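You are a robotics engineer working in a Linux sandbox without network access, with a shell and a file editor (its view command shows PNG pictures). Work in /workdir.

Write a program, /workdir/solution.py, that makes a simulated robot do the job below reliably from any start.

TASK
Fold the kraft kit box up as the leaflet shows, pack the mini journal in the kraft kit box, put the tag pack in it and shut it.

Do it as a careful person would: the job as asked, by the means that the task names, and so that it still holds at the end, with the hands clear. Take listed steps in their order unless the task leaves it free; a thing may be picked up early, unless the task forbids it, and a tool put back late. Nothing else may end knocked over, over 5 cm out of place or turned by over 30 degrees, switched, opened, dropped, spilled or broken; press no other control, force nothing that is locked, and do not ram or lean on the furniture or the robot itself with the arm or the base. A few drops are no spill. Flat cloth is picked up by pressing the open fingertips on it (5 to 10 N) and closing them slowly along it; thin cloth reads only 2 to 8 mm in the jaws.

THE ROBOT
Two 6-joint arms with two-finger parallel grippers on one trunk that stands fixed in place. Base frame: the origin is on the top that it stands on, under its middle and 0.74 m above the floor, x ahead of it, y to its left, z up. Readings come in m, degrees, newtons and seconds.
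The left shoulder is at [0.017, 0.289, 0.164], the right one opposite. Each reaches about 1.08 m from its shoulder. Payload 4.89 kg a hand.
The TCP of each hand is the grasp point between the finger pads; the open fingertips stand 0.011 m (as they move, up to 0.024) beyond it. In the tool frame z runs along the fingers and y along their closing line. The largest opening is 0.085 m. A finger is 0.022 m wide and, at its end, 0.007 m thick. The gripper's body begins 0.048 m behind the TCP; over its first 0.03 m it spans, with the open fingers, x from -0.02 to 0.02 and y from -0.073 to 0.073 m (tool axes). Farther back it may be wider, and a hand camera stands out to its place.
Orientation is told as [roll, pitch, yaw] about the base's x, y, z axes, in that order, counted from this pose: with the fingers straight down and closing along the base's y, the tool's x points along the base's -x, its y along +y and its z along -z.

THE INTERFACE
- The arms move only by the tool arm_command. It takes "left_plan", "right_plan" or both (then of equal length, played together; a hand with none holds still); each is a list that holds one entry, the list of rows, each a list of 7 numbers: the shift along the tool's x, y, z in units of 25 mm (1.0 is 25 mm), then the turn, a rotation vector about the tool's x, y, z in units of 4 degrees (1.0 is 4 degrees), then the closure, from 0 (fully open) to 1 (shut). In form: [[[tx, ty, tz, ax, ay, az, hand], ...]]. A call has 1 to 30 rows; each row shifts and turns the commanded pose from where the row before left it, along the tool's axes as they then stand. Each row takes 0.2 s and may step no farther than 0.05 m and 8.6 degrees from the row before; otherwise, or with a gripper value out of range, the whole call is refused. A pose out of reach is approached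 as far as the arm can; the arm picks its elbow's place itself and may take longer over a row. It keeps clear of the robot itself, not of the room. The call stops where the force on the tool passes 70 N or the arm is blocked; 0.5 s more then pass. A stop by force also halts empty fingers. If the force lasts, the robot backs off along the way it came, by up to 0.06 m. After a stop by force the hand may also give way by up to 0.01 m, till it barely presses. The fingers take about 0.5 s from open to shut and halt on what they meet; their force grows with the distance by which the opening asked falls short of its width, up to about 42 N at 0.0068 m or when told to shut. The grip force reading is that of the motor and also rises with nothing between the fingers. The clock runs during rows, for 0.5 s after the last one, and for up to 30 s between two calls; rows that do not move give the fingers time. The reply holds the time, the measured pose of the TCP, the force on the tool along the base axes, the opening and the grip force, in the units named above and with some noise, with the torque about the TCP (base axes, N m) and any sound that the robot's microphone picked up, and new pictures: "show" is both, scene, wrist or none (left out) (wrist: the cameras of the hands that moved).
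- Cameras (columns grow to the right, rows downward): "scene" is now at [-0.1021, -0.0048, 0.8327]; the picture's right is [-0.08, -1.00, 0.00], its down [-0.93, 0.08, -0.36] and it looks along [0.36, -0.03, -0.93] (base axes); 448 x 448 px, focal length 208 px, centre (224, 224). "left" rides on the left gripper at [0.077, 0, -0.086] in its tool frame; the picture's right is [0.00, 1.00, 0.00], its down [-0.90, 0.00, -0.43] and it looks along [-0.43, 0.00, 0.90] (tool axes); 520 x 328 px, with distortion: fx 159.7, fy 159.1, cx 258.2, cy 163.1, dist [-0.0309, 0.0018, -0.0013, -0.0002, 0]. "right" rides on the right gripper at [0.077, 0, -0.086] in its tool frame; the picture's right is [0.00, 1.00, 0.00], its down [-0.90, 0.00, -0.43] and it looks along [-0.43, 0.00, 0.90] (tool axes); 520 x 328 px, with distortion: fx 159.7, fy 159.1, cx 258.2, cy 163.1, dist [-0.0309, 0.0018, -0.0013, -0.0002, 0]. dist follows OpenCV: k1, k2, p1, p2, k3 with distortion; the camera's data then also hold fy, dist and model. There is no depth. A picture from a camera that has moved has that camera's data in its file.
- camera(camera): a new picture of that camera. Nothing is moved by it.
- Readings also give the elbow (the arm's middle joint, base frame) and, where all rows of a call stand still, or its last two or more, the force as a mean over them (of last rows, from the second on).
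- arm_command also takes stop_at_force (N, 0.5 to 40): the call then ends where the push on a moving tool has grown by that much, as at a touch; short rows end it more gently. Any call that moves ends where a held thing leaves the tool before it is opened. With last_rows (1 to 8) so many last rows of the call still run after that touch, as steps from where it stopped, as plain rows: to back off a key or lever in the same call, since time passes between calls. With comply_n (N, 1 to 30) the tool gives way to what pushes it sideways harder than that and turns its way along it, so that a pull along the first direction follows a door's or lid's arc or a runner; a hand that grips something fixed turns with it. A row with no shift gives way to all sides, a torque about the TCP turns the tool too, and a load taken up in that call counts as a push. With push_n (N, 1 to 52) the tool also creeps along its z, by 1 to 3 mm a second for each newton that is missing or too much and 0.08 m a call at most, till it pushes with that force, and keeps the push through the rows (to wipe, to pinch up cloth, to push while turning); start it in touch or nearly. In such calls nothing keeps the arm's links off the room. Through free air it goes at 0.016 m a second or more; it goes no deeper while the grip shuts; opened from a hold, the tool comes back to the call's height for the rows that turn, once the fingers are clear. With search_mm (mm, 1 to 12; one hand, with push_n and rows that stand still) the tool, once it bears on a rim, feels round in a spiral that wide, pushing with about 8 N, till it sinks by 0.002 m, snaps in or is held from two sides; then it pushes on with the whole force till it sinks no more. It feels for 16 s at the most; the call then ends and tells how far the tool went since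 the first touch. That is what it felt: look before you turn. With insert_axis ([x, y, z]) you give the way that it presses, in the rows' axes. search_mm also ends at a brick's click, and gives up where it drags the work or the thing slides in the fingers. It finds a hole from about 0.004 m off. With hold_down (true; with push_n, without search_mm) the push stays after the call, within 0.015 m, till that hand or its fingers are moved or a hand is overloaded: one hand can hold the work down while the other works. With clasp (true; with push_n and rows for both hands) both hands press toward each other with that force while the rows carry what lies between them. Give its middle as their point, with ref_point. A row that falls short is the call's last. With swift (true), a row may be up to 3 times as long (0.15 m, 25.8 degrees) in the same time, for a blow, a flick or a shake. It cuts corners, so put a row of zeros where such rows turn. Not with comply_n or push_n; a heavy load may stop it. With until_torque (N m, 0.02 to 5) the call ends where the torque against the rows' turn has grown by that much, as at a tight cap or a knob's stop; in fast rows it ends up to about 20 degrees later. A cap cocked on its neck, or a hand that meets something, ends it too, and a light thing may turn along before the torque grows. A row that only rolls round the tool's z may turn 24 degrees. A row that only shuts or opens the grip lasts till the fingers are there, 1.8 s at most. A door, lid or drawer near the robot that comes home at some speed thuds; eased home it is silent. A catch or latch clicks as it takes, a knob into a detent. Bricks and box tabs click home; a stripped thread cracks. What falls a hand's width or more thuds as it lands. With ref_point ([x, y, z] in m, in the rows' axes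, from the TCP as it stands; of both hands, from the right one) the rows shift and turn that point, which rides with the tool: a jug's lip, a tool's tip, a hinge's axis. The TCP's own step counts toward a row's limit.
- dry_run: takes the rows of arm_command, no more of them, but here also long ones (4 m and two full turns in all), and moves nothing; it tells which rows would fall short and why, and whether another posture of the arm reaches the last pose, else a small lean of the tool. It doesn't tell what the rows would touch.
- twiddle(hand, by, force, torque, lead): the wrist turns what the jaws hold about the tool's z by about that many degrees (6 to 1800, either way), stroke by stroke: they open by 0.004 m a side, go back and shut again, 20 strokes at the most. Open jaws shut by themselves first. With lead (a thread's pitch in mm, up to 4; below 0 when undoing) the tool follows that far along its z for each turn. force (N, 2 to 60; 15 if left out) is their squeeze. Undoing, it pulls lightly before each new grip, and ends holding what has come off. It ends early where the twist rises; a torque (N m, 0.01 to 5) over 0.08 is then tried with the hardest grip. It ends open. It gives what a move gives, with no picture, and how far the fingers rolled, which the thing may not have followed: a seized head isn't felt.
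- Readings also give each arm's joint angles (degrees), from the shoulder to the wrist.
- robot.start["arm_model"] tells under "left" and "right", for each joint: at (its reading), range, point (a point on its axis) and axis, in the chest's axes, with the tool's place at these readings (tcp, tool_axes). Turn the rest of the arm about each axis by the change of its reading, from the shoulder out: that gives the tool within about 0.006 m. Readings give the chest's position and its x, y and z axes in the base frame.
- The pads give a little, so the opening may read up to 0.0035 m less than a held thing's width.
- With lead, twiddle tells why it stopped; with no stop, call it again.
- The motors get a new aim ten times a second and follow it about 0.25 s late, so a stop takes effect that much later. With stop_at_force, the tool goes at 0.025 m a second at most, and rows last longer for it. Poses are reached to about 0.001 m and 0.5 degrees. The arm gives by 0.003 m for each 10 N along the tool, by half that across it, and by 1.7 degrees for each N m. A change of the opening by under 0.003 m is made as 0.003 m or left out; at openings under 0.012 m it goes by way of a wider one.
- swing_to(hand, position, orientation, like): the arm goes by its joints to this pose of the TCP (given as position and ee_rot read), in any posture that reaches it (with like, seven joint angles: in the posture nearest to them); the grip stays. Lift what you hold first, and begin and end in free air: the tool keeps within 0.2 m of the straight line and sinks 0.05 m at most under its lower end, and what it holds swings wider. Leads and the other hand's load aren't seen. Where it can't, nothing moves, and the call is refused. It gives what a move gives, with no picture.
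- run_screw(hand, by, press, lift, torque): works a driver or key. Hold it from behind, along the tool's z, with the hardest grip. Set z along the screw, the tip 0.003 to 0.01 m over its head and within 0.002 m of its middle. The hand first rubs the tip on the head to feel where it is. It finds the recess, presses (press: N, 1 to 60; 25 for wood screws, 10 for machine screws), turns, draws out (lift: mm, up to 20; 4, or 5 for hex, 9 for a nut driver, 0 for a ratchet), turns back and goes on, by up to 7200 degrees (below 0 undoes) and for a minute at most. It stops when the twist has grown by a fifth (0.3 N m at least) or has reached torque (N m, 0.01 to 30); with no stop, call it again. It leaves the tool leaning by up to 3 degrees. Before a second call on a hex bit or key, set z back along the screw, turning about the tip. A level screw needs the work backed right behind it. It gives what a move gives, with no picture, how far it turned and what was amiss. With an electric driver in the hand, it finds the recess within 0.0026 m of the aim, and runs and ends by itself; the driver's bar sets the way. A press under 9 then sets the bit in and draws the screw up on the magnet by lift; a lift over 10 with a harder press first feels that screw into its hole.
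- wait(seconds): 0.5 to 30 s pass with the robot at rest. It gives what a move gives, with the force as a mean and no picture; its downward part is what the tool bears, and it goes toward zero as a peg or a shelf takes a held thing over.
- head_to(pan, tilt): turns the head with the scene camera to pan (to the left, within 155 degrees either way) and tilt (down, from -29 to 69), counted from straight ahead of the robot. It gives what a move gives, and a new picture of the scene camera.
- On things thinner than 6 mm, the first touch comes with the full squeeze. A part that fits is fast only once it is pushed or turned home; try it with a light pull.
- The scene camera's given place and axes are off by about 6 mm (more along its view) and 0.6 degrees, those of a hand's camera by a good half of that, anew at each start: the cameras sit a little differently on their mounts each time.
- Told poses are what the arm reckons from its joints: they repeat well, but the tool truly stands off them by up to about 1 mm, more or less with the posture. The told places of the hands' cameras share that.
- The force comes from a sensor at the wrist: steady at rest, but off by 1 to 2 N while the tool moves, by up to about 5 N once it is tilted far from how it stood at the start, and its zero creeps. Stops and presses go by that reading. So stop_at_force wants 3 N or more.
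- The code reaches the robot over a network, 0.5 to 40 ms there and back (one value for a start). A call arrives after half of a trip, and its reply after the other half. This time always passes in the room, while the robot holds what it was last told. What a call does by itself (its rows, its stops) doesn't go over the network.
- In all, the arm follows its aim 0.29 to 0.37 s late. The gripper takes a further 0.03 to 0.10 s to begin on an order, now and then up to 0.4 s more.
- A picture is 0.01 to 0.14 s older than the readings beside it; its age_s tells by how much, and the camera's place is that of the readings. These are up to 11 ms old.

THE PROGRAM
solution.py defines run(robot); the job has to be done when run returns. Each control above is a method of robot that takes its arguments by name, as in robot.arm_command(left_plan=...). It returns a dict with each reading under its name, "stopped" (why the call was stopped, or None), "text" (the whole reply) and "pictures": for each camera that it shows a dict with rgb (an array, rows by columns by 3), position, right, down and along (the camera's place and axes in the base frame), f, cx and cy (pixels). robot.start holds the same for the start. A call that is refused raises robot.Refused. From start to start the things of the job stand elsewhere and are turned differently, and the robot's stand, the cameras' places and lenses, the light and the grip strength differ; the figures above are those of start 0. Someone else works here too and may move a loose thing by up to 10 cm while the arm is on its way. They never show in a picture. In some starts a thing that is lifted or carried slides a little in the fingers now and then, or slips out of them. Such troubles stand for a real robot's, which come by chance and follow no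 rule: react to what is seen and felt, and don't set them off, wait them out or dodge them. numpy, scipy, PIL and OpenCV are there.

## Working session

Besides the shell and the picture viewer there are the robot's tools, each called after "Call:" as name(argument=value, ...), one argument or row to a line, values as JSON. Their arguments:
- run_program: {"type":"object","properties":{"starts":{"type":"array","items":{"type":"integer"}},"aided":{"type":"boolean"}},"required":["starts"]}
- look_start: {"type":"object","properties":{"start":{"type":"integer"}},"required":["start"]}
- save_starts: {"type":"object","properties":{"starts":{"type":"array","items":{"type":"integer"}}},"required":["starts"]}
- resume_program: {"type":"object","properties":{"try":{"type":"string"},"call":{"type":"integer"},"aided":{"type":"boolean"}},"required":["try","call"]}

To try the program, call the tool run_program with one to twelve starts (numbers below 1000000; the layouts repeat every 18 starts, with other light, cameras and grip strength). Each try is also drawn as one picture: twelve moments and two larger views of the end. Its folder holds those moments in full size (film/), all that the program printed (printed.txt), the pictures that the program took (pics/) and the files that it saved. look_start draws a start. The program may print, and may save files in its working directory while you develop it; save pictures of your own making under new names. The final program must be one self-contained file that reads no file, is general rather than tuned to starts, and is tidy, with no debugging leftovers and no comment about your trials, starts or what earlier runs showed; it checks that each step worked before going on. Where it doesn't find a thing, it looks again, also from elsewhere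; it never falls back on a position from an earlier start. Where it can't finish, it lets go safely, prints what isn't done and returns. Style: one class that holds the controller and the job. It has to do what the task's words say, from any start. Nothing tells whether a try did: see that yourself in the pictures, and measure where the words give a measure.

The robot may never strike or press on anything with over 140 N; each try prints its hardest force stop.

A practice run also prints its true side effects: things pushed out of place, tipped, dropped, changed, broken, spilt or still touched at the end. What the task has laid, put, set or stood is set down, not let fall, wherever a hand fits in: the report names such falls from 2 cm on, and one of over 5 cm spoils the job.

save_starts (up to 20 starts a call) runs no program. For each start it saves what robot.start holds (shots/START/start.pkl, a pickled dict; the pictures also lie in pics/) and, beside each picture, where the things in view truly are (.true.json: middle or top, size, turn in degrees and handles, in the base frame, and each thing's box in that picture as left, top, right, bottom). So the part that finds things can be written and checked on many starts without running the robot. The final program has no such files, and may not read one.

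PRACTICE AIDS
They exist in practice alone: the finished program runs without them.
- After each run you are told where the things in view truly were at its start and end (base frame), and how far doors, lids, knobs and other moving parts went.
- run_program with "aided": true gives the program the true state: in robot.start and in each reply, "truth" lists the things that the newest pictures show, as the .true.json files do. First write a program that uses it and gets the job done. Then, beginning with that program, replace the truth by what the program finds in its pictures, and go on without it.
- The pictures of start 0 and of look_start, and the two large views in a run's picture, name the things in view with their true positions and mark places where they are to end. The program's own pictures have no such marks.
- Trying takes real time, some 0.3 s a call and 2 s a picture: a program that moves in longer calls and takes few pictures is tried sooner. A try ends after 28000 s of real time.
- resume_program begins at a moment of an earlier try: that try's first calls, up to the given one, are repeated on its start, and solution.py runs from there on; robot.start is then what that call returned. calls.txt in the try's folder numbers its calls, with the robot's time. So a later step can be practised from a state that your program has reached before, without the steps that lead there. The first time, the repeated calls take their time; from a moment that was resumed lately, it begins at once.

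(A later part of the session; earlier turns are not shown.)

```bash
cd /workdir/src && ls -la && wc -l *.py && cat mk.sh && cat a_head.py a2_model.py
```

```text
total 152
drwxr-xr-x 2 agent agent  4096 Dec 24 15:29 .
drwxr-xr-x 9 agent agent  4096 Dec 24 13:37 ..
-rw-r--r-- 1 agent agent 12166 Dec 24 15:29 a2_model.py
-rw-r--r-- 1 agent agent  3509 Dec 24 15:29 a_head.py
-rw-r--r-- 1 agent agent  8386 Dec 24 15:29 b_ctrl.py
-rw-r--r-- 1 agent agent  6546 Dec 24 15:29 c_look.py
-rw-r--r-- 1 agent agent  4904 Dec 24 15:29 d_prep.py
-rw-r--r-- 1 agent agent  6703 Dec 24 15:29 dev_base.py
-rw-r--r-- 1 agent agent 11297 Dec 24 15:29 e_fold.py
-rw-r--r-- 1 agent agent  1396 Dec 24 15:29 f1.py
-rw-r--r-- 1 agent agent   601 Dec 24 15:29 f2.py
-rw-r--r-- 1 agent agent  4125 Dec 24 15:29 fake.py
-rw-r--r-- 1 agent agent  3436 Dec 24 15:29 g_pack.py
-rw-r--r-- 1 agent agent  3259 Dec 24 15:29 h_run.py
-rw-r--r-- 1 agent agent   575 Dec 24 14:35 mk.sh
-rw-r--r-- 1 agent agent  1482 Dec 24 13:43 t1.py
-rw-r--r-- 1 agent agent  1154 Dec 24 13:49 t2.py
-rw-r--r-- 1 agent agent  1523 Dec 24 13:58 v1.py
-rw-r--r-- 1 agent agent  1660 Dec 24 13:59 v2.py
-rw-r--r-- 1 agent agent  2346 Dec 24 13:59 v3.py
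-rw-r--r-- 1 agent agent   341 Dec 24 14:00 v4.py
-rw-r--r-- 1 agent agent  1301 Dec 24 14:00 v5.py
-rw-r--r-- 1 agent agent  1397 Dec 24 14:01 v6.py
-rw-r--r-- 1 agent agent   174 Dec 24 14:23 v7.py
-rw-r--r-- 1 agent agent   900 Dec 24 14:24 v8.py
-rw-r--r-- 1 agent agent  1569 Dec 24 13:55 vt.py
-rw-r--r-- 1 agent agent   810 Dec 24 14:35 x1.py
-rw-r--r-- 1 agent agent  1953 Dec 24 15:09 x2.py
  223 a2_model.py
   94 a_head.py
  157 b_ctrl.py
  112 c_look.py
   97 d_prep.py
  101 dev_base.py
  198 e_fold.py
   27 f1.py
   10 f2.py
   64 fake.py
   63 g_pack.py
   60 h_run.py
   29 t1.py
   16 t2.py
   17 v1.py
   20 v2.py
   31 v3.py
    8 v4.py
   18 v5.py
   17 v6.py
    6 v7.py
   15 v8.py
   24 vt.py
   15 x1.py
   29 x2.py
 1451 total
#!/bin/sh
# [X=exp.py] mk.sh LAST PROBE [run step]
cd /workdir/src; cat a_head.py a2_model.py b_ctrl.py c_look.py d_prep.py e_fold.py g_pack.py h_run.py dev_base.py $X > ../solution.py
python3 - "$@" >> ../solution.py <<'P'
import sys,pickle,glob
a=sys.argv[1:]; print('LAST=',a[0]); print('PROBE={',a[1],'}')
if len(a)>2:
    k,n,st=[x for x in pickle.load(open(glob.glob(f'/workdir/runs/{a[2]}/states.pkl')[0],'rb')) if x[0]==int(a[3])][0]
    print('RESUME=',st); print('resume at call',n,file=sys.stderr)
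else: print('RESUME=None')
P
python3 -m py_compile ../solution.py
"""Folds the kraft kit box up, packs the mini journal and the tag pack in it and shuts it.

Lengths are in mm and angles in degrees. The box frame has its origin under the middle of the
box's base, x toward the front wall and z up. A place on the table is (x, y, heading). A hand's
waypoint is (middle of the fingertips, tool axes, opening).
"""
import contextlib
import itertools
import re
from functools import partial
from types import SimpleNamespace

import cv2
import numpy as np
from scipy.optimize import least_squares
from scipy.spatial.transform import Rotation

HANDS = ("left", "right")
SIDE = {"left": 1, "right": -1}
OTHER = {"left": "right", "right": "left"}
UP = np.array([0.0, 0.0, 1.0])

TOOL_DOWN = np.diag([-1.0, 1.0, -1.0])  # tool axes at zero roll, pitch and yaw
ARM_FOOT = {"left": np.array([60.0, 420.0]), "right": np.array([60.0, -420.0])}
NEAREST_WRIST = 278.0  # an arm cannot fold its wrist closer to its foot
WRIST_TO_TIP = 266.0
WRIST_OFFSET = 134.0  # from the plane in which an arm bends
FULL_OPENING = 85.0
ROW_TIME = 0.2
EDGE = 11.0  # half the width of a finger
GIVE = 0.3  # of an arm, for each newton
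HOVER = 1.2  # fingertips at this height clear the table and still meet an edge of the card

# Where the box is worked on: every hand pose there is in reach and clear of the mast.
FRONT_STATION = (210.0, 20.0, -35.0)
BACK_STATION = (310.0, -70.0, -32.0)
PACK_STATION = (285.0, -55.0, -32.0)
FARTHEST_AHEAD = 385.0  # no corner of the blank swings out beyond this
# Pairs of opposite edges by which the blank can be held, as long as the panel named lies flat.
CLAMP_EDGES = [("front wall", (135, 82.2), (135, -82.2)), ("left wing", (-185, 112.9), (-185, -112.9)),
               ("left side", (0, 125.5), (0, -125.5)), ("left side", (116.2, 102), (-112, 102)),
               ("right side", (116.2, -102), (-112, -102))]

ITEM_SEAT = {"mini journal": -33.0, "tag pack": 38.0}  # y in the box


def cos(angle):
    return np.cos(np.radians(angle))


def sin(angle):
    return np.sin(np.radians(angle))


def wrap(angle, middle=0.0):
    return (angle - middle + 180.0) % 360.0 - 180.0 + middle


def bearing(vector):
    return np.degrees(np.arctan2(vector[1], vector[0]))


def turn(angle, axis=UP):
    return Rotation.from_rotvec(np.radians(angle) * np.asarray(axis, float)).as_matrix()


def between(first, second, share):
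    """The orientation that lies this share of the way from the first to the second."""
    whole = Rotation.from_matrix(first.T @ second).as_rotvec()
    return first @ Rotation.from_rotvec(share * whole).as_matrix()


def tool_axes(camera, lean=0.0, toward=None):
    """Fingers down, the camera at one bearing, the wrist leaning toward that or another one."""
    toward = camera if toward is None else toward
    return turn(lean, (-sin(toward), cos(toward), 0)) @ turn(camera + 180) @ TOOL_DOWN


def tip_reach(opening):
    """How far the fingertips stand beyond the TCP."""
    return np.sqrt(57.0 ** 2 - (opening / 2 - 5.9) ** 2) - 32.7


def wrist_roll_middle(hand, tip, axes):
    """The camera's bearing at which the last joint stands in the middle of its range."""
    out = (tip - axes[:, 2] * WRIST_TO_TIP)[:2] - ARM_FOOT[hand]
    return bearing(out) + SIDE[hand] * (180 + np.degrees(np.arcsin(min(1.0, WRIST_OFFSET / np.linalg.norm(out)))))


def on_table(place, points):
    """Points given in the frame of a thing, in the robot's frame."""
    return np.asarray(points, float) @ turn(place[2]).T + (place[0], place[1], 0.0)


# ------------------------------------------------------------------------ the shapes of the things

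CARD = 3.0
# Each panel of the flat blank: what it hangs on, and its corners anticlockwise, the crease first.
# A name with "left" has a mirror image, "right".
BLANK = {
    "base": (None, [(-69, -86.5), (69, -86.5), (69, 86.5), (-69, 86.5)]),
    "left side": ("base", [(-65.7, 86.5), (65.7, 86.5), (65.7, 125.5), (-65.7, 125.5)]),
    "left front ear": ("left side", [(65.7, 123.7), (65.7, 91), (116.2, 91), (116.2, 113), (97, 123.7)]),
    "left back ear": ("left side", [(-65.7, 91), (-65.7, 123.7), (-94, 123.7), (-112, 113), (-112, 91)]),
    "front wall": ("base", [(69, 88), (69, -88), (108, -88), (108, 88)]),
    "wall top": ("front wall", [(108, 83.3), (108, -83.3), (115, -83.3), (115, 83.3)]),
    "inner wall": ("wall top", [(115, 83.3), (115, -83.3), (152.5, -81.3), (152.5, -64), (155.4, -62), (155.4, -32),
                                (152.5, -30), (152.5, 30), (155.4, 32), (155.4, 62), (152.5, 64), (152.5, 81.3)]),
    "back wall": ("base", [(-69, -88), (-69, 88), (-108, 88), (-108, -88)]),
    "lid": ("back wall", [(-108, -82), (-108, 82), (-236, 82), (-236, -82)]),
    "left wing": ("lid", [(-228.5, 82), (-112, 82), (-122, 96), (-134, 106.3), (-150, 112.9), (-217.5, 112.9)]),
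    "flap": ("lid", [(-236, -78.5), (-236, 78.5), (-266.2, 64.5), (-266.2, -64.5)]),
}
BLANK.update({name.replace("left", "right"): (parent.replace("left", "right"),
                                              [(x, -y) for x, y in corners[1::-1] + corners[:1:-1]])
              for name, (parent, corners) in list(BLANK.items()) if "left" in name})
CREASES = [name for name in BLANK if name != "base"]

BOX = "kraft kit box"
ITEM_SIZE = {"mini journal": (82.0, 57.0, 17.0), "tag pack": (85.0, 50.0, 16.5)}
# Colours as log(red / green) and log(blue / green), counted from the grey of the table.
COLOUR = {BOX: (0.16, -0.255), "mini journal": (0.27, -0.235), "tag pack": (-0.13, -0.078)}


def dotted(corners, spacing=6.0):
    corners = np.array(corners, float)
    return np.vstack([np.linspace(start, end, int(np.ceil(np.linalg.norm(end - start) / spacing)), endpoint=False)
                      for start, end in zip(corners, np.roll(corners, -1, axis=0))])


FLAT_RIMS = {name: dotted([(x, y, CARD / 2) for x, y in corners]) for name, (_, corners) in BLANK.items()}


def box_faces(folds):
    """Each panel's rim and half its thickness as a vector, with the creases at these angles."""
    placed = {}
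    for name, (parent, corners) in BLANK.items():
        if parent is None:
            placed[name] = (np.eye(3), np.zeros(3))
            continue
        start, end = (np.array([*corner, CARD / 2]) for corner in corners[:2])
        fold = turn(folds.get(name, 0.0), (end - start) / np.linalg.norm(end - start))
        axes, origin = placed[parent]
        placed[name] = (axes @ fold, origin + axes @ (start - fold @ start))
    return [(FLAT_RIMS[name] @ axes.T + origin, axes[:, 2] * CARD / 2) for name, (axes, origin) in placed.items()]


def item_faces(name, level=0.0):
    length, width, height = ITEM_SIZE[name]
    low = np.array([(-length, -width, 0), (length, -width, 0), (length, width, 0), (-length, width, 0)]) / 2 + level * UP
    high = low + height * UP
    faces = [low, high] + [(low[n - 1], low[n], high[n], high[n - 1]) for n in range(4)]
    return [(dotted(face, 4.0), np.zeros(3)) for face in faces]


def placed_faces(place, faces):
    return [(on_table(place, rim), turn(place[2]) @ half) for rim, half in faces]


def rim_points(faces):
    return (np.vstack([(rim + np.roll(rim, -1, axis=0)) / 2 for rim, _ in faces]),
            np.vstack([np.tile(half, (len(rim), 1)) for rim, half in faces]))


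# ------------------------------------------------------------------------ pictures

def make_view(camera, picture):
    """A picture with its camera, and the colours in it counted from the table's grey."""
    rgb = picture["rgb"].astype(np.float32) + 3
    soft = cv2.GaussianBlur(rgb, (0, 0), 0.8)
    chroma = np.log(soft[..., ::2] / soft[..., 1:2])
    grey = np.zeros(2)
    for limit in (0.2, 0.12, 0.06):
        near = (np.linalg.norm(chroma - grey, axis=2) < limit) & (soft[..., 1] > np.percentile(soft, 40))
        grey = np.median(chroma[near], axis=0) if near.any() else grey
    rgb[..., ::2] /= np.exp(grey).astype(np.float32)
    return SimpleNamespace(camera=camera, picture=picture, rgb=rgb, chroma=(chroma - grey).astype(np.float32),
                           lit=soft.max(axis=2) > 0.2 * np.percentile(soft, 95),
                           origin=np.multiply(picture["position"], 1000))


def project(view, points, mount_errors):
    picture, mount_error = view.picture, mount_errors[view.camera]
    local = (points - view.origin) @ np.array([picture["right"], picture["down"], picture["along"]]).T - mount_error[:3]
    local = local @ Rotation.from_rotvec(np.radians(mount_error[3:])).as_matrix()
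    depth = np.maximum(local[..., 2], 1.0)
    x, y = np.clip(local[..., 0] / depth, -2.5, 2.5), np.clip(local[..., 1] / depth, -2.5, 2.5)
    k1, k2, p1, p2, k3 = picture.get("dist", np.zeros(5))
    r2 = x * x + y * y
    scale = 1 + r2 * (k1 + r2 * (k2 + r2 * k3))
    x, y = x * scale + 2 * p1 * x * y + p2 * (r2 + 2 * x * x), y * scale + p1 * (r2 + 2 * y * y) + 2 * p2 * x * y
    return np.stack([picture["cx"] + picture["f"] * x, picture["cy"] + picture.get("fy", picture["f"]) * y], axis=-1)


def read(image, pixels):
    pixels = pixels.astype(np.float32)
    return cv2.remap(image.astype(np.float32), pixels[..., 0], pixels[..., 1], cv2.INTER_LINEAR)


def tint(view, colour):
    """How much of a colour each pixel has: 0 on the table, 1 on the thing."""
    return np.clip(view.chroma @ colour / np.dot(colour, colour), -0.2, 1.0)


def likeness(view, colour):
    off_hue = view.chroma @ (-colour[1], colour[0]) / np.linalg.norm(colour)
    return np.clip(2 * tint(view, colour) - 0.7, 0, 1) * np.exp(-0.5 * (off_hue / 0.05) ** 2) * view.lit


def greyness(view):
    return np.exp(-0.5 * (view.chroma ** 2).sum(axis=2) / 0.07 ** 2) * view.lit


def silhouette(view, faces, mount_errors):
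    covered = np.zeros(view.lit.shape, np.uint8)
    for rim, _ in faces:
        cv2.fillPoly(covered, [np.round(project(view, rim, mount_errors) * 16).astype(np.int32)], 1, shift=4)
    return covered


def card_covered(views, faces, mount_errors):
    """By how many pixels the card outweighs the table within a model's silhouettes."""
    return sum(((np.maximum(tint(view, COLOUR[BOX]), 0) - 0.5) * view.lit * silhouette(view, faces, mount_errors)).sum()
               for view in views)


def outline_matches(view, faces, mount_errors, colour, reach):
    """Pairs the rim points that stand out against the table with the edges seen near them.

    Gives how many there are in sight and, for those that have an edge within reach, their
    numbers, the face of the card that shows, the outward direction and the edge's pixel.
    """
    rims = [project(view, rim, mount_errors) for rim, _ in faces]
    points, halves = rim_points(faces)
    along = np.vstack([np.roll(rim, -1, axis=0) - rim for rim in rims])
    outward = along[:, ::-1] * (1, -1) / (np.linalg.norm(along, axis=1, keepdims=True) + 1e-9)
    pixels = project(view, points, mount_errors)
    probes = read(silhouette(view, faces, mount_errors),
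                  pixels[:, None] + outward[:, None] * np.array([-2.5, -1.5, 1.5, 2.5])[:, None])
    sense = probes[:, :2].mean(axis=1) - probes[:, 2:].mean(axis=1)
    outward *= np.sign(sense)[:, None]
    face = np.sign(((project(view, points + halves, mount_errors) - pixels) * outward).sum(axis=1))
    pixels = project(view, points + face[:, None] * halves, mount_errors)

    steps = np.arange(-reach - 4, reach + 4.1, 0.5)
    lines = pixels[:, None] + outward[:, None] * steps[:, None]
    tints, lit = read(tint(view, colour), lines), read(view.lit, lines)
    inner, outer, clear = (np.lib.stride_tricks.sliding_window_view(values, 17, axis=1)[..., part].mean(axis=2)
                           for values, part in ((tints, slice(0, 7)), (tints, slice(10, 17)), (lit, slice(0, 17))))
    fall = (inner - outer) * (clear > 0.95)
    best = np.argmax(fall - 0.15 * np.abs(steps[8:-8]) / reach, axis=1)
    rows = np.arange(len(best))
    in_sight = (np.abs(sense) > 0.6) & (clear[:, 2 * reach] > 0.95)
    found = np.flatnonzero(in_sight & (fall[rows, best] > 0.45) & (outer[rows, best] < 0.3))

    # Colour in excess of grey mixes linearly across a blurred edge, whatever shadow lies there.
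    excess = read((view.rgb[..., ::2] - view.rgb[..., 1:2]) @ colour, lines)[found]
    excess = np.take_along_axis(excess, best[found, None] + np.arange(17), axis=1)
    full, empty = excess[:, :4].mean(axis=1), excess[:, -4:].mean(axis=1)
    share = (excess[:, 4:-4].mean(axis=1) - empty) / np.maximum(full - empty, 1e-3)
    offset = steps[best[found] + 8] + 4.5 * (np.clip(share, 0, 1) - 0.5)
    return in_sight.sum(), found, face[found], outward[found], pixels[found] + outward[found] * offset[:, None]


def fit_outline(views, scene_of, guess, doubt, colour, reaches):
    """The numbers near a guess with which a model's outline best meets the edges in the views.

    scene_of gives the model's faces and the cameras' mount errors for these numbers. Also
    tells what share of the outline in sight lies on an edge.
    """
    guess, doubt = np.array(guess, float), np.array(doubt, float)
    shift = np.zeros(len(guess))

    def misses(shift, matches):
        faces, mount_errors = scene_of(guess + shift * doubt)
        points, halves = rim_points(faces)
        return np.concatenate([
            ((project(view, points[found] + face[:, None] * halves[found], mount_errors) - edges) * outward).sum(axis=1)
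            for view, (_, found, face, outward, edges) in zip(views, matches)])

    def softened(shift, matches, scale):
        miss = misses(shift, matches) / scale
        return np.concatenate([np.sign(miss) * np.sqrt(np.log1p(miss ** 2)), shift])

    for reach in reaches:
        matches = [outline_matches(view, *scene_of(guess + shift * doubt), colour, reach) for view in views]
        shift = least_squares(softened, shift, args=(matches, max(0.7, reach / 4)), max_nfev=8).x
    good = (np.abs(misses(shift, matches)) < 1.2).sum()
    return guess + shift * doubt, good / max(80, sum(match[0] for match in matches))


def search_table(views, mount_errors, name, faces):
    """The place on the table that looks most like this thing with table round it, and how well (to 1)."""
    cell = 4.0
    top = max(rim[:, 2].max() for rim, _ in faces)
    grid = np.stack(np.meshgrid(np.arange(-300, 650, cell), np.arange(-650, 650, cell), top), axis=-1)[:, :, 0]
    seen = np.zeros(grid.shape[:2] + (3,), np.float32)
    for view in views:
        kinds = np.dstack([likeness(view, COLOUR[name]), greyness(view), view.lit])
        seen += read(kinds, project(view, grid, mount_errors))
    thing, table = (seen[..., n] / np.maximum(seen[..., 2], 1.0) for n in (0, 1))
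    in_reach = (np.abs(grid[..., 0] - 230) < 250) & (np.abs(grid[..., 1]) < 520)
    half = int(max(np.linalg.norm(rim[:, :2], axis=1).max() for rim, _ in faces) / cell) + 7
    best = (-1.0, None)
    for heading in np.arange(-180.0, 180.0, 4.0) if name == BOX else np.arange(-90.0, 90.0, 7.5):
        inside = np.zeros((2 * half + 1, 2 * half + 1), np.uint8)
        for rim, _ in faces:
            cv2.fillPoly(inside, [np.round(on_table((0, 0, heading), rim)[:, :2] / cell + half).astype(np.int32)], 1)
        ring = cv2.dilate(inside, np.ones((9, 9))) - cv2.dilate(inside, np.ones((3, 3)))
        fill, surround = (cv2.filter2D(image, -1, (part / part.sum()).astype(np.float32), borderType=cv2.BORDER_CONSTANT)
                          for image, part in ((thing, inside), (table - thing, ring)))
        score = np.sqrt(np.clip(fill, 0, 1) * np.clip(surround, 0, 1)) * in_reach
        spot = np.unravel_index(np.argmax(score), score.shape)
        best = max(best, (float(score[spot]), (*grid[spot][:2], heading)))
    return np.array(best[1]), best[0]
```

```bash
cd /workdir/src && cat b_ctrl.py c_look.py
```

```text
class KitBoxPacker:
    def __init__(self, robot):
        self.robot = robot
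        self.reply = robot.start
        self.aim = {hand: self.measured(hand) for hand in HANDS}
        self.mount_errors = {camera: np.zeros(6) for camera in (*HANDS, "scene")}
        self.calibrated = False
        self.box = None
        self.folds = dict.fromkeys(CREASES, 0.0)
        self.clicks = 0
        self.items = {}
        self.loaded = None  # the hand that holds a thing to be packed

    # ---------------------------------------------------------------- moving the hands

    def measured(self, hand):
        axes = Rotation.from_euler("xyz", self.reply[hand + "_ee_rot"], degrees=True).as_matrix() @ TOOL_DOWN
        opening = float(np.clip(self.width(hand), 0.0, FULL_OPENING))
        return np.array(self.reply[hand + "_position"]) * 1000 + axes[:, 2] * tip_reach(opening), axes, opening

    def width(self, hand):
        return self.reply[hand + "_width"] * 1000

    def force(self, hand):
        """The force on a hand along the axes of the box."""
        return turn(-self.box[2]) @ self.reply.get(hand + "_mean force", self.reply[hand + "_wrist_force"])

    def trim(self, *hands):
        """Counts further moves from where these hands stand; the openings asked for stay."""
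        for hand in hands:
            tip, axes, width = self.measured(hand)
            opening = self.aim[hand][2]
            self.aim[hand] = (tip + axes[:, 2] * (tip_reach(opening) - tip_reach(width)), axes, opening)

    def note(self, reply):
        self.reply = reply
        self.clicks += reply["text"].count("click")

    def pause(self, seconds):
        self.note(self.robot.wait(seconds=seconds))

    def sample(self, paths, speed, spin):
        """One waypoint a row for each hand; the hands pass their n-th waypoints together."""
        tracks = {hand: [self.aim[hand]] for hand in paths}
        for n in range(max(map(len, paths.values()))):
            legs = {hand: (tracks[hand][-1], path[min(n, len(path) - 1)]) for hand, path in paths.items()}
            seconds = max(max(np.linalg.norm(end[0] - start[0]) / speed,
                              np.degrees(Rotation.from_matrix(start[1].T @ end[1]).magnitude()) / spin)
                          for start, end in legs.values())
            count = max(1, int(np.ceil(seconds / ROW_TIME - 1e-6)))
            for hand, (start, end) in legs.items():
                tracks[hand] += [(start[0] + (end[0] - start[0]) * share, between(start[1], end[1], share),
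                                  start[2] + (end[2] - start[2]) * share)
                                 for share in np.arange(1, count + 1) / count]
        return {hand: track[1:] for hand, track in tracks.items()}

    def rows(self, hand, track):
        poses = [(tip - axes[:, 2] * tip_reach(opening), axes, opening)
                 for tip, axes, opening in [self.aim[hand]] + track]
        return [[*map(float, before.T @ (tcp - start) / 25),
                 *map(float, np.degrees(Rotation.from_matrix(before.T @ axes).as_rotvec()) / 4),
                 float(np.clip(1 - opening / FULL_OPENING, 0, 1))]
                for (start, before, _), (tcp, axes, opening) in zip(poses, poses[1:])]

    def move(self, speed=120.0, spin=35.0, guard=None, **paths):
        """Runs the hands through their waypoints; a guard (N) ends the move at a touch, and tells so."""
        tracks = self.sample(paths, min(speed, 25.0) if guard else speed, spin)
        options = {"stop_at_force": guard} if guard else {}
        length, done = len(next(iter(tracks.values()))), 0
        while done < length:
            part = {hand: track[done:done + 30] for hand, track in tracks.items()}
            self.note(self.robot.arm_command(**{hand + "_plan": [self.rows(hand, part[hand])] for hand in part}, **options))
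            stop = self.reply["stopped"] or ""
            row = re.search(r"row (\d+)", stop)
            last = min(int(row.group(1)), 30) - 1 if row else -1
            self.aim.update({hand: part[hand][last] for hand in part})
            if not stop and "out of reach" not in self.reply["text"]:
                done += 30
                continue
            tracks.update({hand: [self.aim[hand]] * length for hand in HANDS if hand not in tracks})
            self.trim(*HANDS)
            if "left the tool" in stop and row and not self.loaded:  # card has only shifted between the pads
                done += last
            elif guard and stop and "left the tool" not in stop:
                return True
            else:
                raise RuntimeError(stop or "a hand could not reach its place")
        return False

    def grip(self, hand, opening):
        """Sets the opening with the fingertips kept in place, and gives the width read."""
        self.move(**{hand: [(*self.aim[hand][:2], opening)] * 4})
        return self.width(hand)

    def raised(self, hand, height):
        tip, axes, opening = self.aim[hand]
        return np.array([tip[0], tip[1], max(tip[2], height)]), axes, opening

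    def backed(self, hand, distance):
        tip, axes, opening = self.aim[hand]
        return tip - distance * axes[:, 2], axes, opening

    def route(self, hand, goal, height):
        """Up to a height, then round the arm's foot to over the goal, without winding the wrist up."""
        start, foot = self.raised(hand, height), ARM_FOOT[hand]
        ends = [(np.linalg.norm(tip[:2] - foot), bearing(tip[:2] - foot), max(tip[2], height),
                 wrap(bearing(axes[:, 0]), wrist_roll_middle(hand, tip, axes))) for tip, axes, _ in (start, goal)]
        tilts = [turn(-end[3]) @ pose[1] for end, pose in zip(ends, (start, goal))]
        path = [start]
        for share in (0.25, 0.5, 0.75, 1.0):
            radius, angle, z, yaw = (1 - share) * np.array(ends[0]) + share * np.array(ends[1])
            tip = np.array([foot[0] + radius * cos(angle), foot[1] + radius * sin(angle), z])
            path.append((tip, turn(yaw) @ between(*tilts, share), goal[2]))
        return path

    def travel(self, height=75.0, **goals):
        """Takes the hands over everything lower than a height, and feels the last of the way down."""
        paths = {hand: self.route(hand, goal, height) for hand, goal in goals.items()}
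        for hand, (tip, axes, opening) in goals.items():
            paths[hand].append((np.array([tip[0], tip[1], max(tip[2], 55.0)]), axes, opening))
        self.move(speed=180.0, **paths)
        if any(tip[2] < 55 for tip, _, _ in goals.values()):
            self.descend(**goals)

    def descend(self, **goals):
        self.trim(*goals)
        if self.move(guard=12.0, **{hand: [goal] for hand, goal in goals.items()}):
            raise RuntimeError("a hand met something on its way down")

    def at(self, x, y, z, axes, opening=0.0):
        """A waypoint given in the box frame."""
        return on_table(self.box, (x, y, z)), turn(self.box[2]) @ axes, opening

    def resting(self, hand):
        return np.array([315.0, 275.0 * SIDE[hand], 160.0]), tool_axes(70 * SIDE[hand]), FULL_OPENING

    def reaching(self, hand, x, y, z, camera):
        """Shut fingers with their lowest corner at z; near the arm's foot the wrist leans away from it."""
        out = np.array([x, y]) - ARM_FOOT[hand]
        lean = np.degrees(np.arcsin(np.clip((NEAREST_WRIST - np.linalg.norm(out)) / WRIST_TO_TIP, 0, 0.6)))
        axes = tool_axes(camera, lean, bearing(out))
        return np.array([x, y, z + np.abs(axes[2, :2]) @ (EDGE, 4.0)]), axes, 0.0

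    def let_go(self):
        """Frees both hands from whatever they hold or press, and lifts them clear."""
        if self.loaded:
            hand, self.loaded = self.loaded, None
            tip, axes, opening = self.aim[hand]
            if self.width(hand) > opening + 2.5:
                self.move(guard=4.0, **{hand: [(np.array([*tip[:2], 3.0]), axes, opening)]})
        self.aim = {hand: self.measured(hand) for hand in HANDS}
        opened = {hand: (tip, axes, min(FULL_OPENING, width + 14) if width > 1.5 else 0.0)
                  for hand, (tip, axes, width) in self.aim.items()}
        self.move(**{hand: [opened[hand]] * 4 for hand in HANDS})
        self.move(speed=50.0, **{hand: [self.backed(hand, 50.0)] for hand in HANDS})
        self.move(**{hand: [self.raised(hand, self.headroom())] for hand in HANDS})

    # ---------------------------------------------------------------- looking

    def look(self, *cameras):
        self.pause(0.5)
        return [make_view(camera, self.robot.camera(camera=camera)["pictures"][camera]) for camera in cameras]

    def headroom(self, *shapes):
        """A height at which the fingertips pass over the box as it stands, or may stand."""
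        return max(rim[:, 2].max() for shape in (self.folds, *shapes) for rim, _ in box_faces(shape)) + 35

    def overviews(self):
        """Yields pictures of the whole table, from other places each time."""
        for x, y, z, camera in ((240, 150, 280, 180), (300, 260, 260, 110), (330, 110, 330, 150)):
            self.travel(height=330.0, **{hand: (np.array([x, y * SIDE[hand], z], float),
                                                tool_axes(camera * SIDE[hand]), FULL_OPENING) for hand in HANDS})
            yield self.look(*HANDS, "scene")

    def fit_box(self, views, place, shape, loose=()):
        """The share of the box's outline that agrees with the views, its place and its loose creases."""
        names = [name for name in CREASES if shape[name] or name in loose]
        fitted, share = fit_outline(
            [view for view in views if view.camera in HANDS],
            lambda numbers: (placed_faces(numbers, box_faces(dict(zip(names, numbers[3:])))), self.mount_errors),
            [*place, *(shape[name] for name in names)], [8, 8, 3, *(8 if name in loose else 1.5 for name in names)],
            COLOUR[BOX], (14, 7, 3, 2) if self.calibrated else (14, 7, 4))
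        return share, fitted[:3], {**shape, **{name: angle for name, angle in zip(names, fitted[3:]) if name in loose}}

    def find_box(self, shapes=None, views=None):
        """Searches the table for the box, which has one of these shapes."""
        shapes = shapes or [self.folds]
        for views in itertools.chain([views] if views else [], self.overviews()):
            place, score = search_table(views, self.mount_errors, BOX, box_faces(shapes[0]))
            if not self.calibrated:
                if score > 0.65:
                    self.box = self.fit_box(views, place, shapes[0])[1]
                    return
                continue
            places = [place] + [self.box + (x, y, 0) for x in range(-80, 81, 40) for y in range(-80, 81, 40)]
            share, place, _ = max((self.fit_box(views, place, shape) for place in places for shape in shapes),
                                  key=lambda fit: fit[0])
            if share > 0.45:
                self.box = place
                return
        raise RuntimeError("the box is not to be seen")

    def look_at_box(self, goal=None):
        """Measures the box from both sides; each crease in the goal may or may not have got there."""
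        goal = goal or {}
        choices = [(angle, self.folds[name]) if abs(angle - self.folds[name]) > 20 else (angle,)
                   for name, angle in goal.items()]
        shapes = [{**self.folds, **dict(zip(goal, angles))} for angles in itertools.product(*choices)]
        for _ in range(2):
            self.travel(height=self.headroom(*shapes), **{
                hand: self.at(0, 105 * SIDE[hand], 170, tool_axes(90 * SIDE[hand]), FULL_OPENING) for hand in HANDS})
            views = self.look(*HANDS)
            fits = [self.fit_box(views, self.box, shape, goal) for shape in shapes]
            # Where the views leave it open, a crease is taken to be where it was bent to.
            merits = [card_covered(views, placed_faces(place, box_faces(fitted)), self.mount_errors)
                      + 35 * sum(shape[name] == angle for name, angle in goal.items())
                      for shape, (_, place, fitted) in zip(shapes, fits)]
            share, place, fitted = fits[int(np.argmax(merits))]
            if share > 0.5:
                self.box, self.folds = place, fitted
                return views
            self.find_box([self.folds] + shapes[:len(shapes) > 1])
        raise RuntimeError("the box does not have the shape expected")

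    def calibrate(self):
        """Finds how the hand cameras sit on their mounts from views of the flat blank, all round."""
        views = []
        for hand in HANDS:
            self.travel(height=120.0, **{OTHER[hand]: self.resting(OTHER[hand])})
            for camera, x, z in ((180, 0, 150), (90, -30, 200), (90, 60, 110), (30, 10, 150)):
                camera *= SIDE[hand]
                self.travel(height=110.0, **{hand: self.at(x - 45 * cos(camera), -45 * sin(camera), z,
                                                           tool_axes(camera), FULL_OPENING)})
                views += self.look(hand)
        flat = box_faces({})
        fitted, share = fit_outline(
            views, lambda numbers: (placed_faces(numbers, flat), {"left": numbers[3:9], "right": numbers[9:]}),
            [*self.box, *np.zeros(12)], [10, 10, 4] + 2 * [3, 3, 5, 0.5, 0.5, 0.5], COLOUR[BOX], (12, 6, 3, 2))
        if share < 0.65:
            raise RuntimeError("the views of the blank do not agree")
        self.box = fitted[:3]
        self.mount_errors.update(left=fitted[3:9], right=fitted[9:])
        self.calibrated = True

    def spot_item(self, name, views):
        """Takes a thing's place on the table from the views, if it is clearly in them."""
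        faces = item_faces(name)
        place, score = search_table(views, self.mount_errors, name, faces)
        if score < 0.55:
            return False
        nearest = min(views, key=lambda view: np.linalg.norm(view.origin - (*place[:2], 0)))
        self.items[name] = fit_outline([nearest], lambda numbers: (placed_faces(numbers, faces), self.mount_errors),
                                       place, [6, 6, 8], COLOUR[name], (6, 3, 2))[0]
        return True

    def find_item(self, name):
        """Looks for a thing from beside the box, and failing that from farther off."""
        hand = "left" if self.items[name][1] > 0 else "right"
        self.travel(height=self.headroom(), **{hand: self.resting(hand)})
        if not any(self.spot_item(name, views) for views in itertools.chain([self.look(hand)], self.overviews())):
            raise RuntimeError(f"the {name} is not to be seen")

    def survey(self):
        self.items = {}
        for views in self.overviews():
            if all([self.spot_item(name, views) for name in ITEM_SIZE if name not in self.items]):
                return self.find_box(views=views)
        raise RuntimeError("the things to be packed are not to be seen")
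```

```bash
cd /workdir/src && cat d_prep.py e_fold.py
```

```text
    # ---------------------------------------------------------------- making room

    def parking_spot(self, hand):
        """Beside the stations and the blank, and where the hand can later pick a thing up."""
        rim = np.vstack([rim for rim, _ in placed_faces(self.box, box_faces(self.folds))])
        for y in np.arange(275.0, 330.0, 10.0) * SIDE[hand]:
            if np.linalg.norm(rim[:, :2] - (305.0, y), axis=1).min() > 65:
                break
        return np.array([305.0, y])

    def park(self, name):
        """Slides a thing out of the way of the folding with a fingertip on its top."""
        for _ in range(4):
            hand = "left" if self.items[name][1] > 0 else "right"
            spot, top = self.parking_spot(hand), ITEM_SIZE[name][2]
            if np.linalg.norm(self.items[name][:2] - spot) < 20:
                return
            track = np.linspace(self.items[name][:2], spot, 6)

            def finger(point, z):
                return self.reaching(hand, *point, z, bearing(point - ARM_FOOT[hand]) + 90 * SIDE[hand])

            self.travel(height=self.headroom() + 40, **{hand: finger(track[0], top + 4)})
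            self.move(speed=8.0, **{hand: [finger(track[0], top - 2.2)]})
            self.move(speed=35.0, **{hand: [finger(point, top - 2.2) for point in track]})
            self.move(speed=60.0, **{hand: [self.raised(hand, top + 25)]})
            self.find_item(name)
        raise RuntimeError(f"the {name} could not be moved aside")

    def clamp_spots(self, place, edges, gap):
        """Where the two fingers stand on the table, this far off two opposite edges of the blank."""
        across = np.subtract(*edges) / np.linalg.norm(np.subtract(*edges))
        return {hand: on_table(place, [*(edge + across * SIDE[hand] * (EDGE + gap)), 0])[:2]
                for hand, edge in zip(HANDS, edges)}

    def clamp_reach(self, places, edges):
        """Through how many of these places both hands can follow two edges of the blank."""
        for count, place in enumerate(places):
            spots = self.clamp_spots(place, edges, 0.0 if count else 12.0)
            if not 40 < bearing(spots["left"] - spots["right"]) < 155 or any(
                    np.linalg.norm(spot) < 112 or np.linalg.norm(spot - ARM_FOOT[hand]) < 235
                    or spot[0] + SIDE[hand] * spot[1] < 130 for hand, spot in spots.items()):
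                return count
        return len(places)

    def nudge_blank(self):
        """Turns and slides the blank toward its station, held lightly between two fingertips."""
        rim = np.vstack([rim for rim, _ in box_faces({})])
        goal = np.array([*FRONT_STATION[:2], wrap(FRONT_STATION[2], self.box[2])])
        places = np.linspace(self.box, goal, 3 + int(abs(goal[2] - self.box[2]) / 4))
        for place in places[1:]:
            place[0] -= max(0.0, on_table(place, rim)[:, 0].max() - FARTHEST_AHEAD)
        edges = max((pair[::order] for panel, *pair in CLAMP_EDGES if self.folds[panel] < 5 for order in (1, -1)),
                    key=lambda pair: self.clamp_reach(places, pair))
        places = places[:self.clamp_reach(places, edges)]
        if len(places) < 2:
            raise RuntimeError("no two edges of the blank are in reach")

        def fingers(steps):
            paths = {hand: [] for hand in HANDS}
            for place, gap, z in steps:
                spots = self.clamp_spots(place, edges, gap)
                for hand in HANDS:
                    paths[hand].append(self.reaching(hand, *spots[hand], z, bearing(spots[hand] - spots[OTHER[hand]])))
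            return paths

        self.travel(**{hand: path[0] for hand, path in fingers([(places[0], 12, 5)]).items()})
        self.trim(*HANDS)
        self.move(speed=15.0, **fingers([(places[0], 12, HOVER), (places[0], -0.8, HOVER)]))
        self.move(speed=40.0, spin=20.0, **fingers([(place, -0.8, HOVER) for place in places]))
        self.move(speed=40.0, **fingers([(places[-1], 6, HOVER), (places[-1], 8, 30)]))
        self.box = places[-1]

    def bring_to(self, station):
        """Slides the box to a station, unless it stands there."""
        for _ in range(9):
            if np.linalg.norm(self.box[:2] - station[:2]) < 13 and abs(wrap(self.box[2] - station[2])) < 4.5:
                self.box[2] = wrap(self.box[2])
                return
            if self.folds["front wall"] > 75:
                self.take_wall("right", 0, 18)
                self.slide_box(station, 0, 18)
            else:
                self.nudge_blank()
            if self.calibrated:
                self.look_at_box()
            else:
                self.find_box()
        raise RuntimeError("the box could not be brought into reach")

    def prepare(self):
        self.survey()
        for name in ITEM_SIZE:
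            self.park(name)
        self.bring_to(FRONT_STATION)
        self.calibrate()

    # ---------------------------------------------------------------- folding
    # A crease keeps only part of a bend, so each panel is bent well past its goal and held there.

    def pin(self, hand, x, y, push=None, level=CARD):
        """A fingertip over a spot of the box, or pressing it down with this force."""
        z = level + EDGE * sin(15) + (6.0 if push is None else -GIVE * push)
        return self.at(x, y, z, tool_axes(90 * SIDE[hand], 15))

    def wall_grip(self, hand, y, z, lean=0.0, back=0.0, opening=0.0):
        """Astride the front wall, the wrist leaning to the hand's own side."""
        return self.at(65.5, y + SIDE[hand] * back * sin(lean), z + back * cos(lean),
                       tool_axes(90 * SIDE[hand], lean), opening)

    def take_wall(self, hand, y, z, lean=0.0):
        self.travel(height=self.headroom(), **{hand: self.wall_grip(hand, y, z, lean, 50, 30)})
        self.descend(**{hand: self.wall_grip(hand, y, z, lean, 0, 30)})
        if not 7.0 < self.grip(hand, 0.0) < 11.5:
            raise RuntimeError("the front wall is not between the fingers")

    def leave_wall(self, hand):
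        self.grip(hand, 30.0)
        self.move(speed=80.0, **{hand: [self.backed(hand, 65.0)]})

    def slide_box(self, station, y, z, lean=0.0):
        """Slides the box, whose front wall the right hand holds, to a station and lets go."""
        path = []
        for self.box in np.linspace(self.box, station, 5):
            path.append(self.wall_grip("right", y, z, lean))
        self.move(speed=55.0, spin=20.0, right=path)
        self.leave_wall("right")

    def mirrored(self, x, spots):
        """Paths for both hands with the inner edges of their fingertips at these (y, z) and (-y, z)."""
        return {hand: [self.at(x, SIDE[hand] * (y + EDGE), z, tool_axes(90 * SIDE[hand])) for y, z in spots]
                for hand in HANDS}

    def fold_pair(self, x, edge, lift, under, over, away, seconds):
        """Prises two opposite panels up by their edges, gets under them and bends them over."""
        self.travel(**{hand: path[0] for hand, path in self.mirrored(x, [(edge + 9, 5)]).items()})
        self.trim(*HANDS)
        self.move(speed=15.0, **self.mirrored(x, [(edge + 9, HOVER), (edge, HOVER), (edge - 0.5, -0.5)] + lift))
        self.move(speed=40.0, **self.mirrored(x, under))
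        self.move(speed=27.0, **self.mirrored(x, over))
        self.pause(seconds)
        self.move(speed=50.0, **self.mirrored(x, away))

    def fold_sides(self):
        self.fold_pair(0, 125.5, lift=[(117, -0.5), (117, 0), (116, 6), (114.5, 11), (113, 17), (112, 22), (112, 22)],
                       under=[(124, 15), (132, 10), (132, 2)],
                       over=[(124, 2), (119, 13), (111, 24), (100, 25), (88, 25), (66, 22), (62, 17)],
                       away=[(88, 28), (100, 30), (105, 60)], seconds=6)

    def fold_ear(self, hand, end):
        """Sweeps an ear round its upright crease; end is 1 at the front and -1 at the back."""
        side, holder = SIDE[hand], OTHER[hand]

        def finger(angle, z=None):
            facing = min(angle, 75)
            clear = CARD / 2 + EDGE * abs(cos(angle - facing)) + 10 * abs(sin(angle - facing))
            return self.at(end * (65.7 + 33 * cos(angle) + clear * sin(angle)), side * (90 - 33 * sin(angle) + clear * cos(angle)),
                           z or np.interp(angle, (0, 70, 110), (12, 16, 26)),
                           tool_axes(bearing((end * sin(facing), side * cos(facing))), np.interp(angle, (70, 110), (8, 0))))

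        spot = (-25 if end > 0 else 0, -48 * side)
        self.travel(**{holder: self.pin(holder, *spot), hand: self.at(97 * end, 119 * side, 12, tool_axes(90 * side, 8))})
        self.move(speed=15.0, **{holder: [self.pin(holder, *spot, push=18)]})
        self.move(speed=60.0, **{hand: [finger(angle) for angle in (0, 20, 45, 60, 80, 90, 110, 125, 147)]})
        self.pause(4.5)
        self.move(**{hand: [finger(angle) for angle in (120, 100, 80, 60)] + [finger(60, 65)]})
        self.move(**{holder: [self.raised(holder, 65)]})

    def straighten_sides(self):
        self.travel(**{hand: path[0] for hand, path in self.mirrored(0, [(110, 28)]).items()})
        self.move(speed=30.0, **self.mirrored(0, [(95, 28), (86, 28)]))
        self.pause(2)
        self.move(speed=75.0, **self.mirrored(0, [(105, 28), (105, 60)]))

    def lift_front_edge(self):
        """One finger presses on the blank's front edge and takes it up; the other, kept low, takes it over."""
        def fingers(*stages):
            path = []
            for first_x, first_z, second_x, second_z in stages:
                span = np.array([first_x - second_x, 34.0, first_z - second_z])
                across = span / np.linalg.norm(span)
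                axes = turn(bearing(across) - 90) @ turn(np.degrees(np.arcsin(across[2])), (1, 0, 0)) @ tool_axes(0)
                path.append(self.at(*(second_x + EDGE, -22, second_z) + span / 2, axes, np.linalg.norm(span) - 7))
            return path

        self.travel(right=fingers((163, 5, 168, 6))[0])
        self.trim("right")
        self.move(speed=15.0, right=fingers((155.5, 2, 160.5, 3), (155.5, -1, 160.5, 1.5)))
        self.move(speed=6.0, right=fingers((149.8, -1, 155.5, 1.5)))
        self.move(speed=20.0, right=fingers((149.5, 6, 155, 2), (148.7, 13, 154, 2)))
        self.move(speed=10.0, right=fingers((149.2, 13, 149.2, 2), (154, 13, 149.2, 2)))
        self.move(speed=30.0, right=fingers(*((x + 5, z + 11, x, z) for x, z in ((147, 10), (143.5, 20), (137, 30), (128, 39), (114, 48)))))

    def hold_base(self):
        self.travel(height=self.headroom(), left=self.pin("left", -35, 45))
        self.move(speed=15.0, left=[self.pin("left", -35, 45, push=36)])

    def raise_front_wall(self):
        """Pushes the front wall upright, flattens its top over the ears and bends the inner wall down."""
        def finger(*spots):
            return [self.at(x + EDGE, -15, z, tool_axes(0)) for x, z in spots]

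        self.hold_base()
        self.lift_front_edge()
        self.move(speed=40.0, right=finger((94, 61), (76, 68), (68, 72), (54, 70), (54, 70)))
        self.move(speed=20.0, right=finger((48, 58), (46, 48), (46, 37)))
        self.pause(4)
        self.move(speed=25.0, right=finger((40, 43.5), (22, 43), (22, 34), (24, 27), (25.5, 24)))
        self.pause(4)
        self.move(speed=75.0, right=finger((20, 36), (14, 50), (14, 95)))
        self.move(speed=60.0, left=[self.raised("left", 75)])

    def roll_inner_wall(self):
        """Pinches the inner wall down over the ears, and presses its tabs into their slots."""
        def jaws(rear_x, rear_z, front_x, front_z):
            lean = np.degrees(np.arctan2(rear_z - front_z, front_x - rear_x))
            return self.at((rear_x + front_x) / 2, -30, (rear_z + front_z) / 2, tool_axes(-90, lean, 0),
                           np.hypot(front_x - rear_x, front_z - rear_z))

        def tilted(rear_x):  # one fingertip pushes the inner wall's foot, the other pad backs the wall's top
            rise = (rear_x - 55.5) * 15 / 32
            return jaws(rear_x, 9, rear_x + np.sqrt(15 ** 2 - rise ** 2), 9 + rise)

        self.clicks = 0
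        self.hold_base()
        self.travel(height=100.0, right=jaws(60, 130, 130, 82))
        self.move(speed=75.0, right=[jaws(42, 72, 111, 25)])
        self.move(speed=40.0, right=[jaws(10, 70, 72, 27)] * 2)
        for tips in ((36, 45, 71.5, 24), (42, 30, 71.5, 22), (50, 14, 71.5, 14), (48, 9, 71.5, 9), (55.5, 9, 70.5, 9)):
            self.move(speed=20.0, spin=15.0, right=[jaws(*tips)] * 3)
        self.move(speed=80.0, left=[self.raised("left", 65)] + [self.pin("left", 64, 70, level=z) for z in (56, 44)])
        self.move(speed=10.0, left=[self.pin("left", 64, 70, push=6, level=44)])
        for foot in (64.0, 66.0, 62.0):
            self.move(spin=8.0, right=[tilted(foot)])
            self.move(speed=10.0, left=[self.pin("left", 64, 70, push=34, level=42)])
            self.pause(3)
            if self.clicks > 1:
                break
        self.move(speed=60.0, left=[self.raised("left", 75), self.pin("left", -35, 90, level=75)])
        self.leave_wall("right")
        if not self.clicks:
            raise RuntimeError("the tabs have not clicked home")

    def crease_wings(self):
        self.fold_pair(-183, 112.9, lift=[(105, -1), (105, 0), (104, 5), (102.5, 10), (101, 15), (100.5, 18), (100.5, 18)],
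                       under=[(113, 12), (120, 8), (120, 2)],
                       over=[(111, 2), (107, 10), (101, 19), (92, 20), (82, 20), (66, 18), (58, 16), (51, 11)],
                       away=[(58, 17), (68, 22), (82, 24), (97, 24), (102, 60)], seconds=5.5)

    def lift_lid(self):
        """Swings the lid and the back wall up by the left wing, far enough for a finger to get behind."""
        def grip(angle, opening=0.0, back=0.0):
            lean = angle - 12
            return self.at(-69 - 130 * cos(angle) + 12 * sin(angle) + back * sin(lean), 80,
                           CARD / 2 + 130 * sin(angle) + 12 * cos(angle) + back * cos(lean), tool_axes(180, lean, 0), opening)

        self.travel(left=grip(0, 32, 50))
        self.descend(left=grip(0, 32))
        if not 1.5 < self.grip("left", 0.0) < 5.0:
            raise RuntimeError("the wing is not between the fingers")
        self.move(speed=75.0, spin=25.0, left=[grip(angle) for angle in range(10, 71, 10)])
        self.pause(3)
        self.move(speed=75.0, spin=25.0, left=[grip(angle) for angle in (60, 50, 40, 32)])
        self.grip("left", 32.0)
        self.move(speed=100.0, left=[grip(32, 32, 60)])
        self.folds["back wall"] = 31.0

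    def fold_back_wall_and_flap(self):
        """Pushes the back wall upright by the flap's edge, then pinches the flap and bends it."""
        def behind(angle, opening=FULL_OPENING, gap=0.0):
            return self.at(-69 - 197 * cos(angle) - CARD / 2 - gap + max(opening, CARD) / 2, 45, 197 * sin(angle) - 21,
                           tool_axes(90), opening)

        def on_flap(angle, bend, opening=0.0, back=0.0):
            lean = angle - 90 + bend
            return self.at(-69 - 167 * cos(angle) + (7.5 + back) * sin(lean), 45,
                           CARD / 2 + 167 * sin(angle) + (7.5 + back) * cos(lean), tool_axes(90, lean, 0), opening)

        self.take_wall("right", -55, 22, 20)
        if self.folds["back wall"] < 22:
            self.lift_lid()
        start = self.folds["back wall"]
        self.travel(height=self.headroom(), left=behind(start, gap=20))
        self.move(speed=70.0, left=[behind(angle) for angle in np.linspace(start, 91, 8)])
        self.move(speed=50.0, left=[behind(91, opening) for opening in (60, 40, 20, 0, 0, 0)])
        if not 1.5 < self.width("left") < 5.0:
            raise RuntimeError("the flap is not between the fingers")
        self.pause(5)
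        self.move(speed=60.0, spin=20.0, left=[on_flap(91 - 45 * share, 102 * share) for share in np.linspace(0.1, 1, 10)])
        self.pause(3)
        self.move(speed=60.0, spin=25.0, left=[on_flap(45, bend) for bend in (85, 70, 57)])
        self.grip("left", 26.0)
        self.move(speed=80.0, left=[on_flap(45, 57, 26, 55)])
        self.slide_box(PACK_STATION, -55, 22, 20)
```

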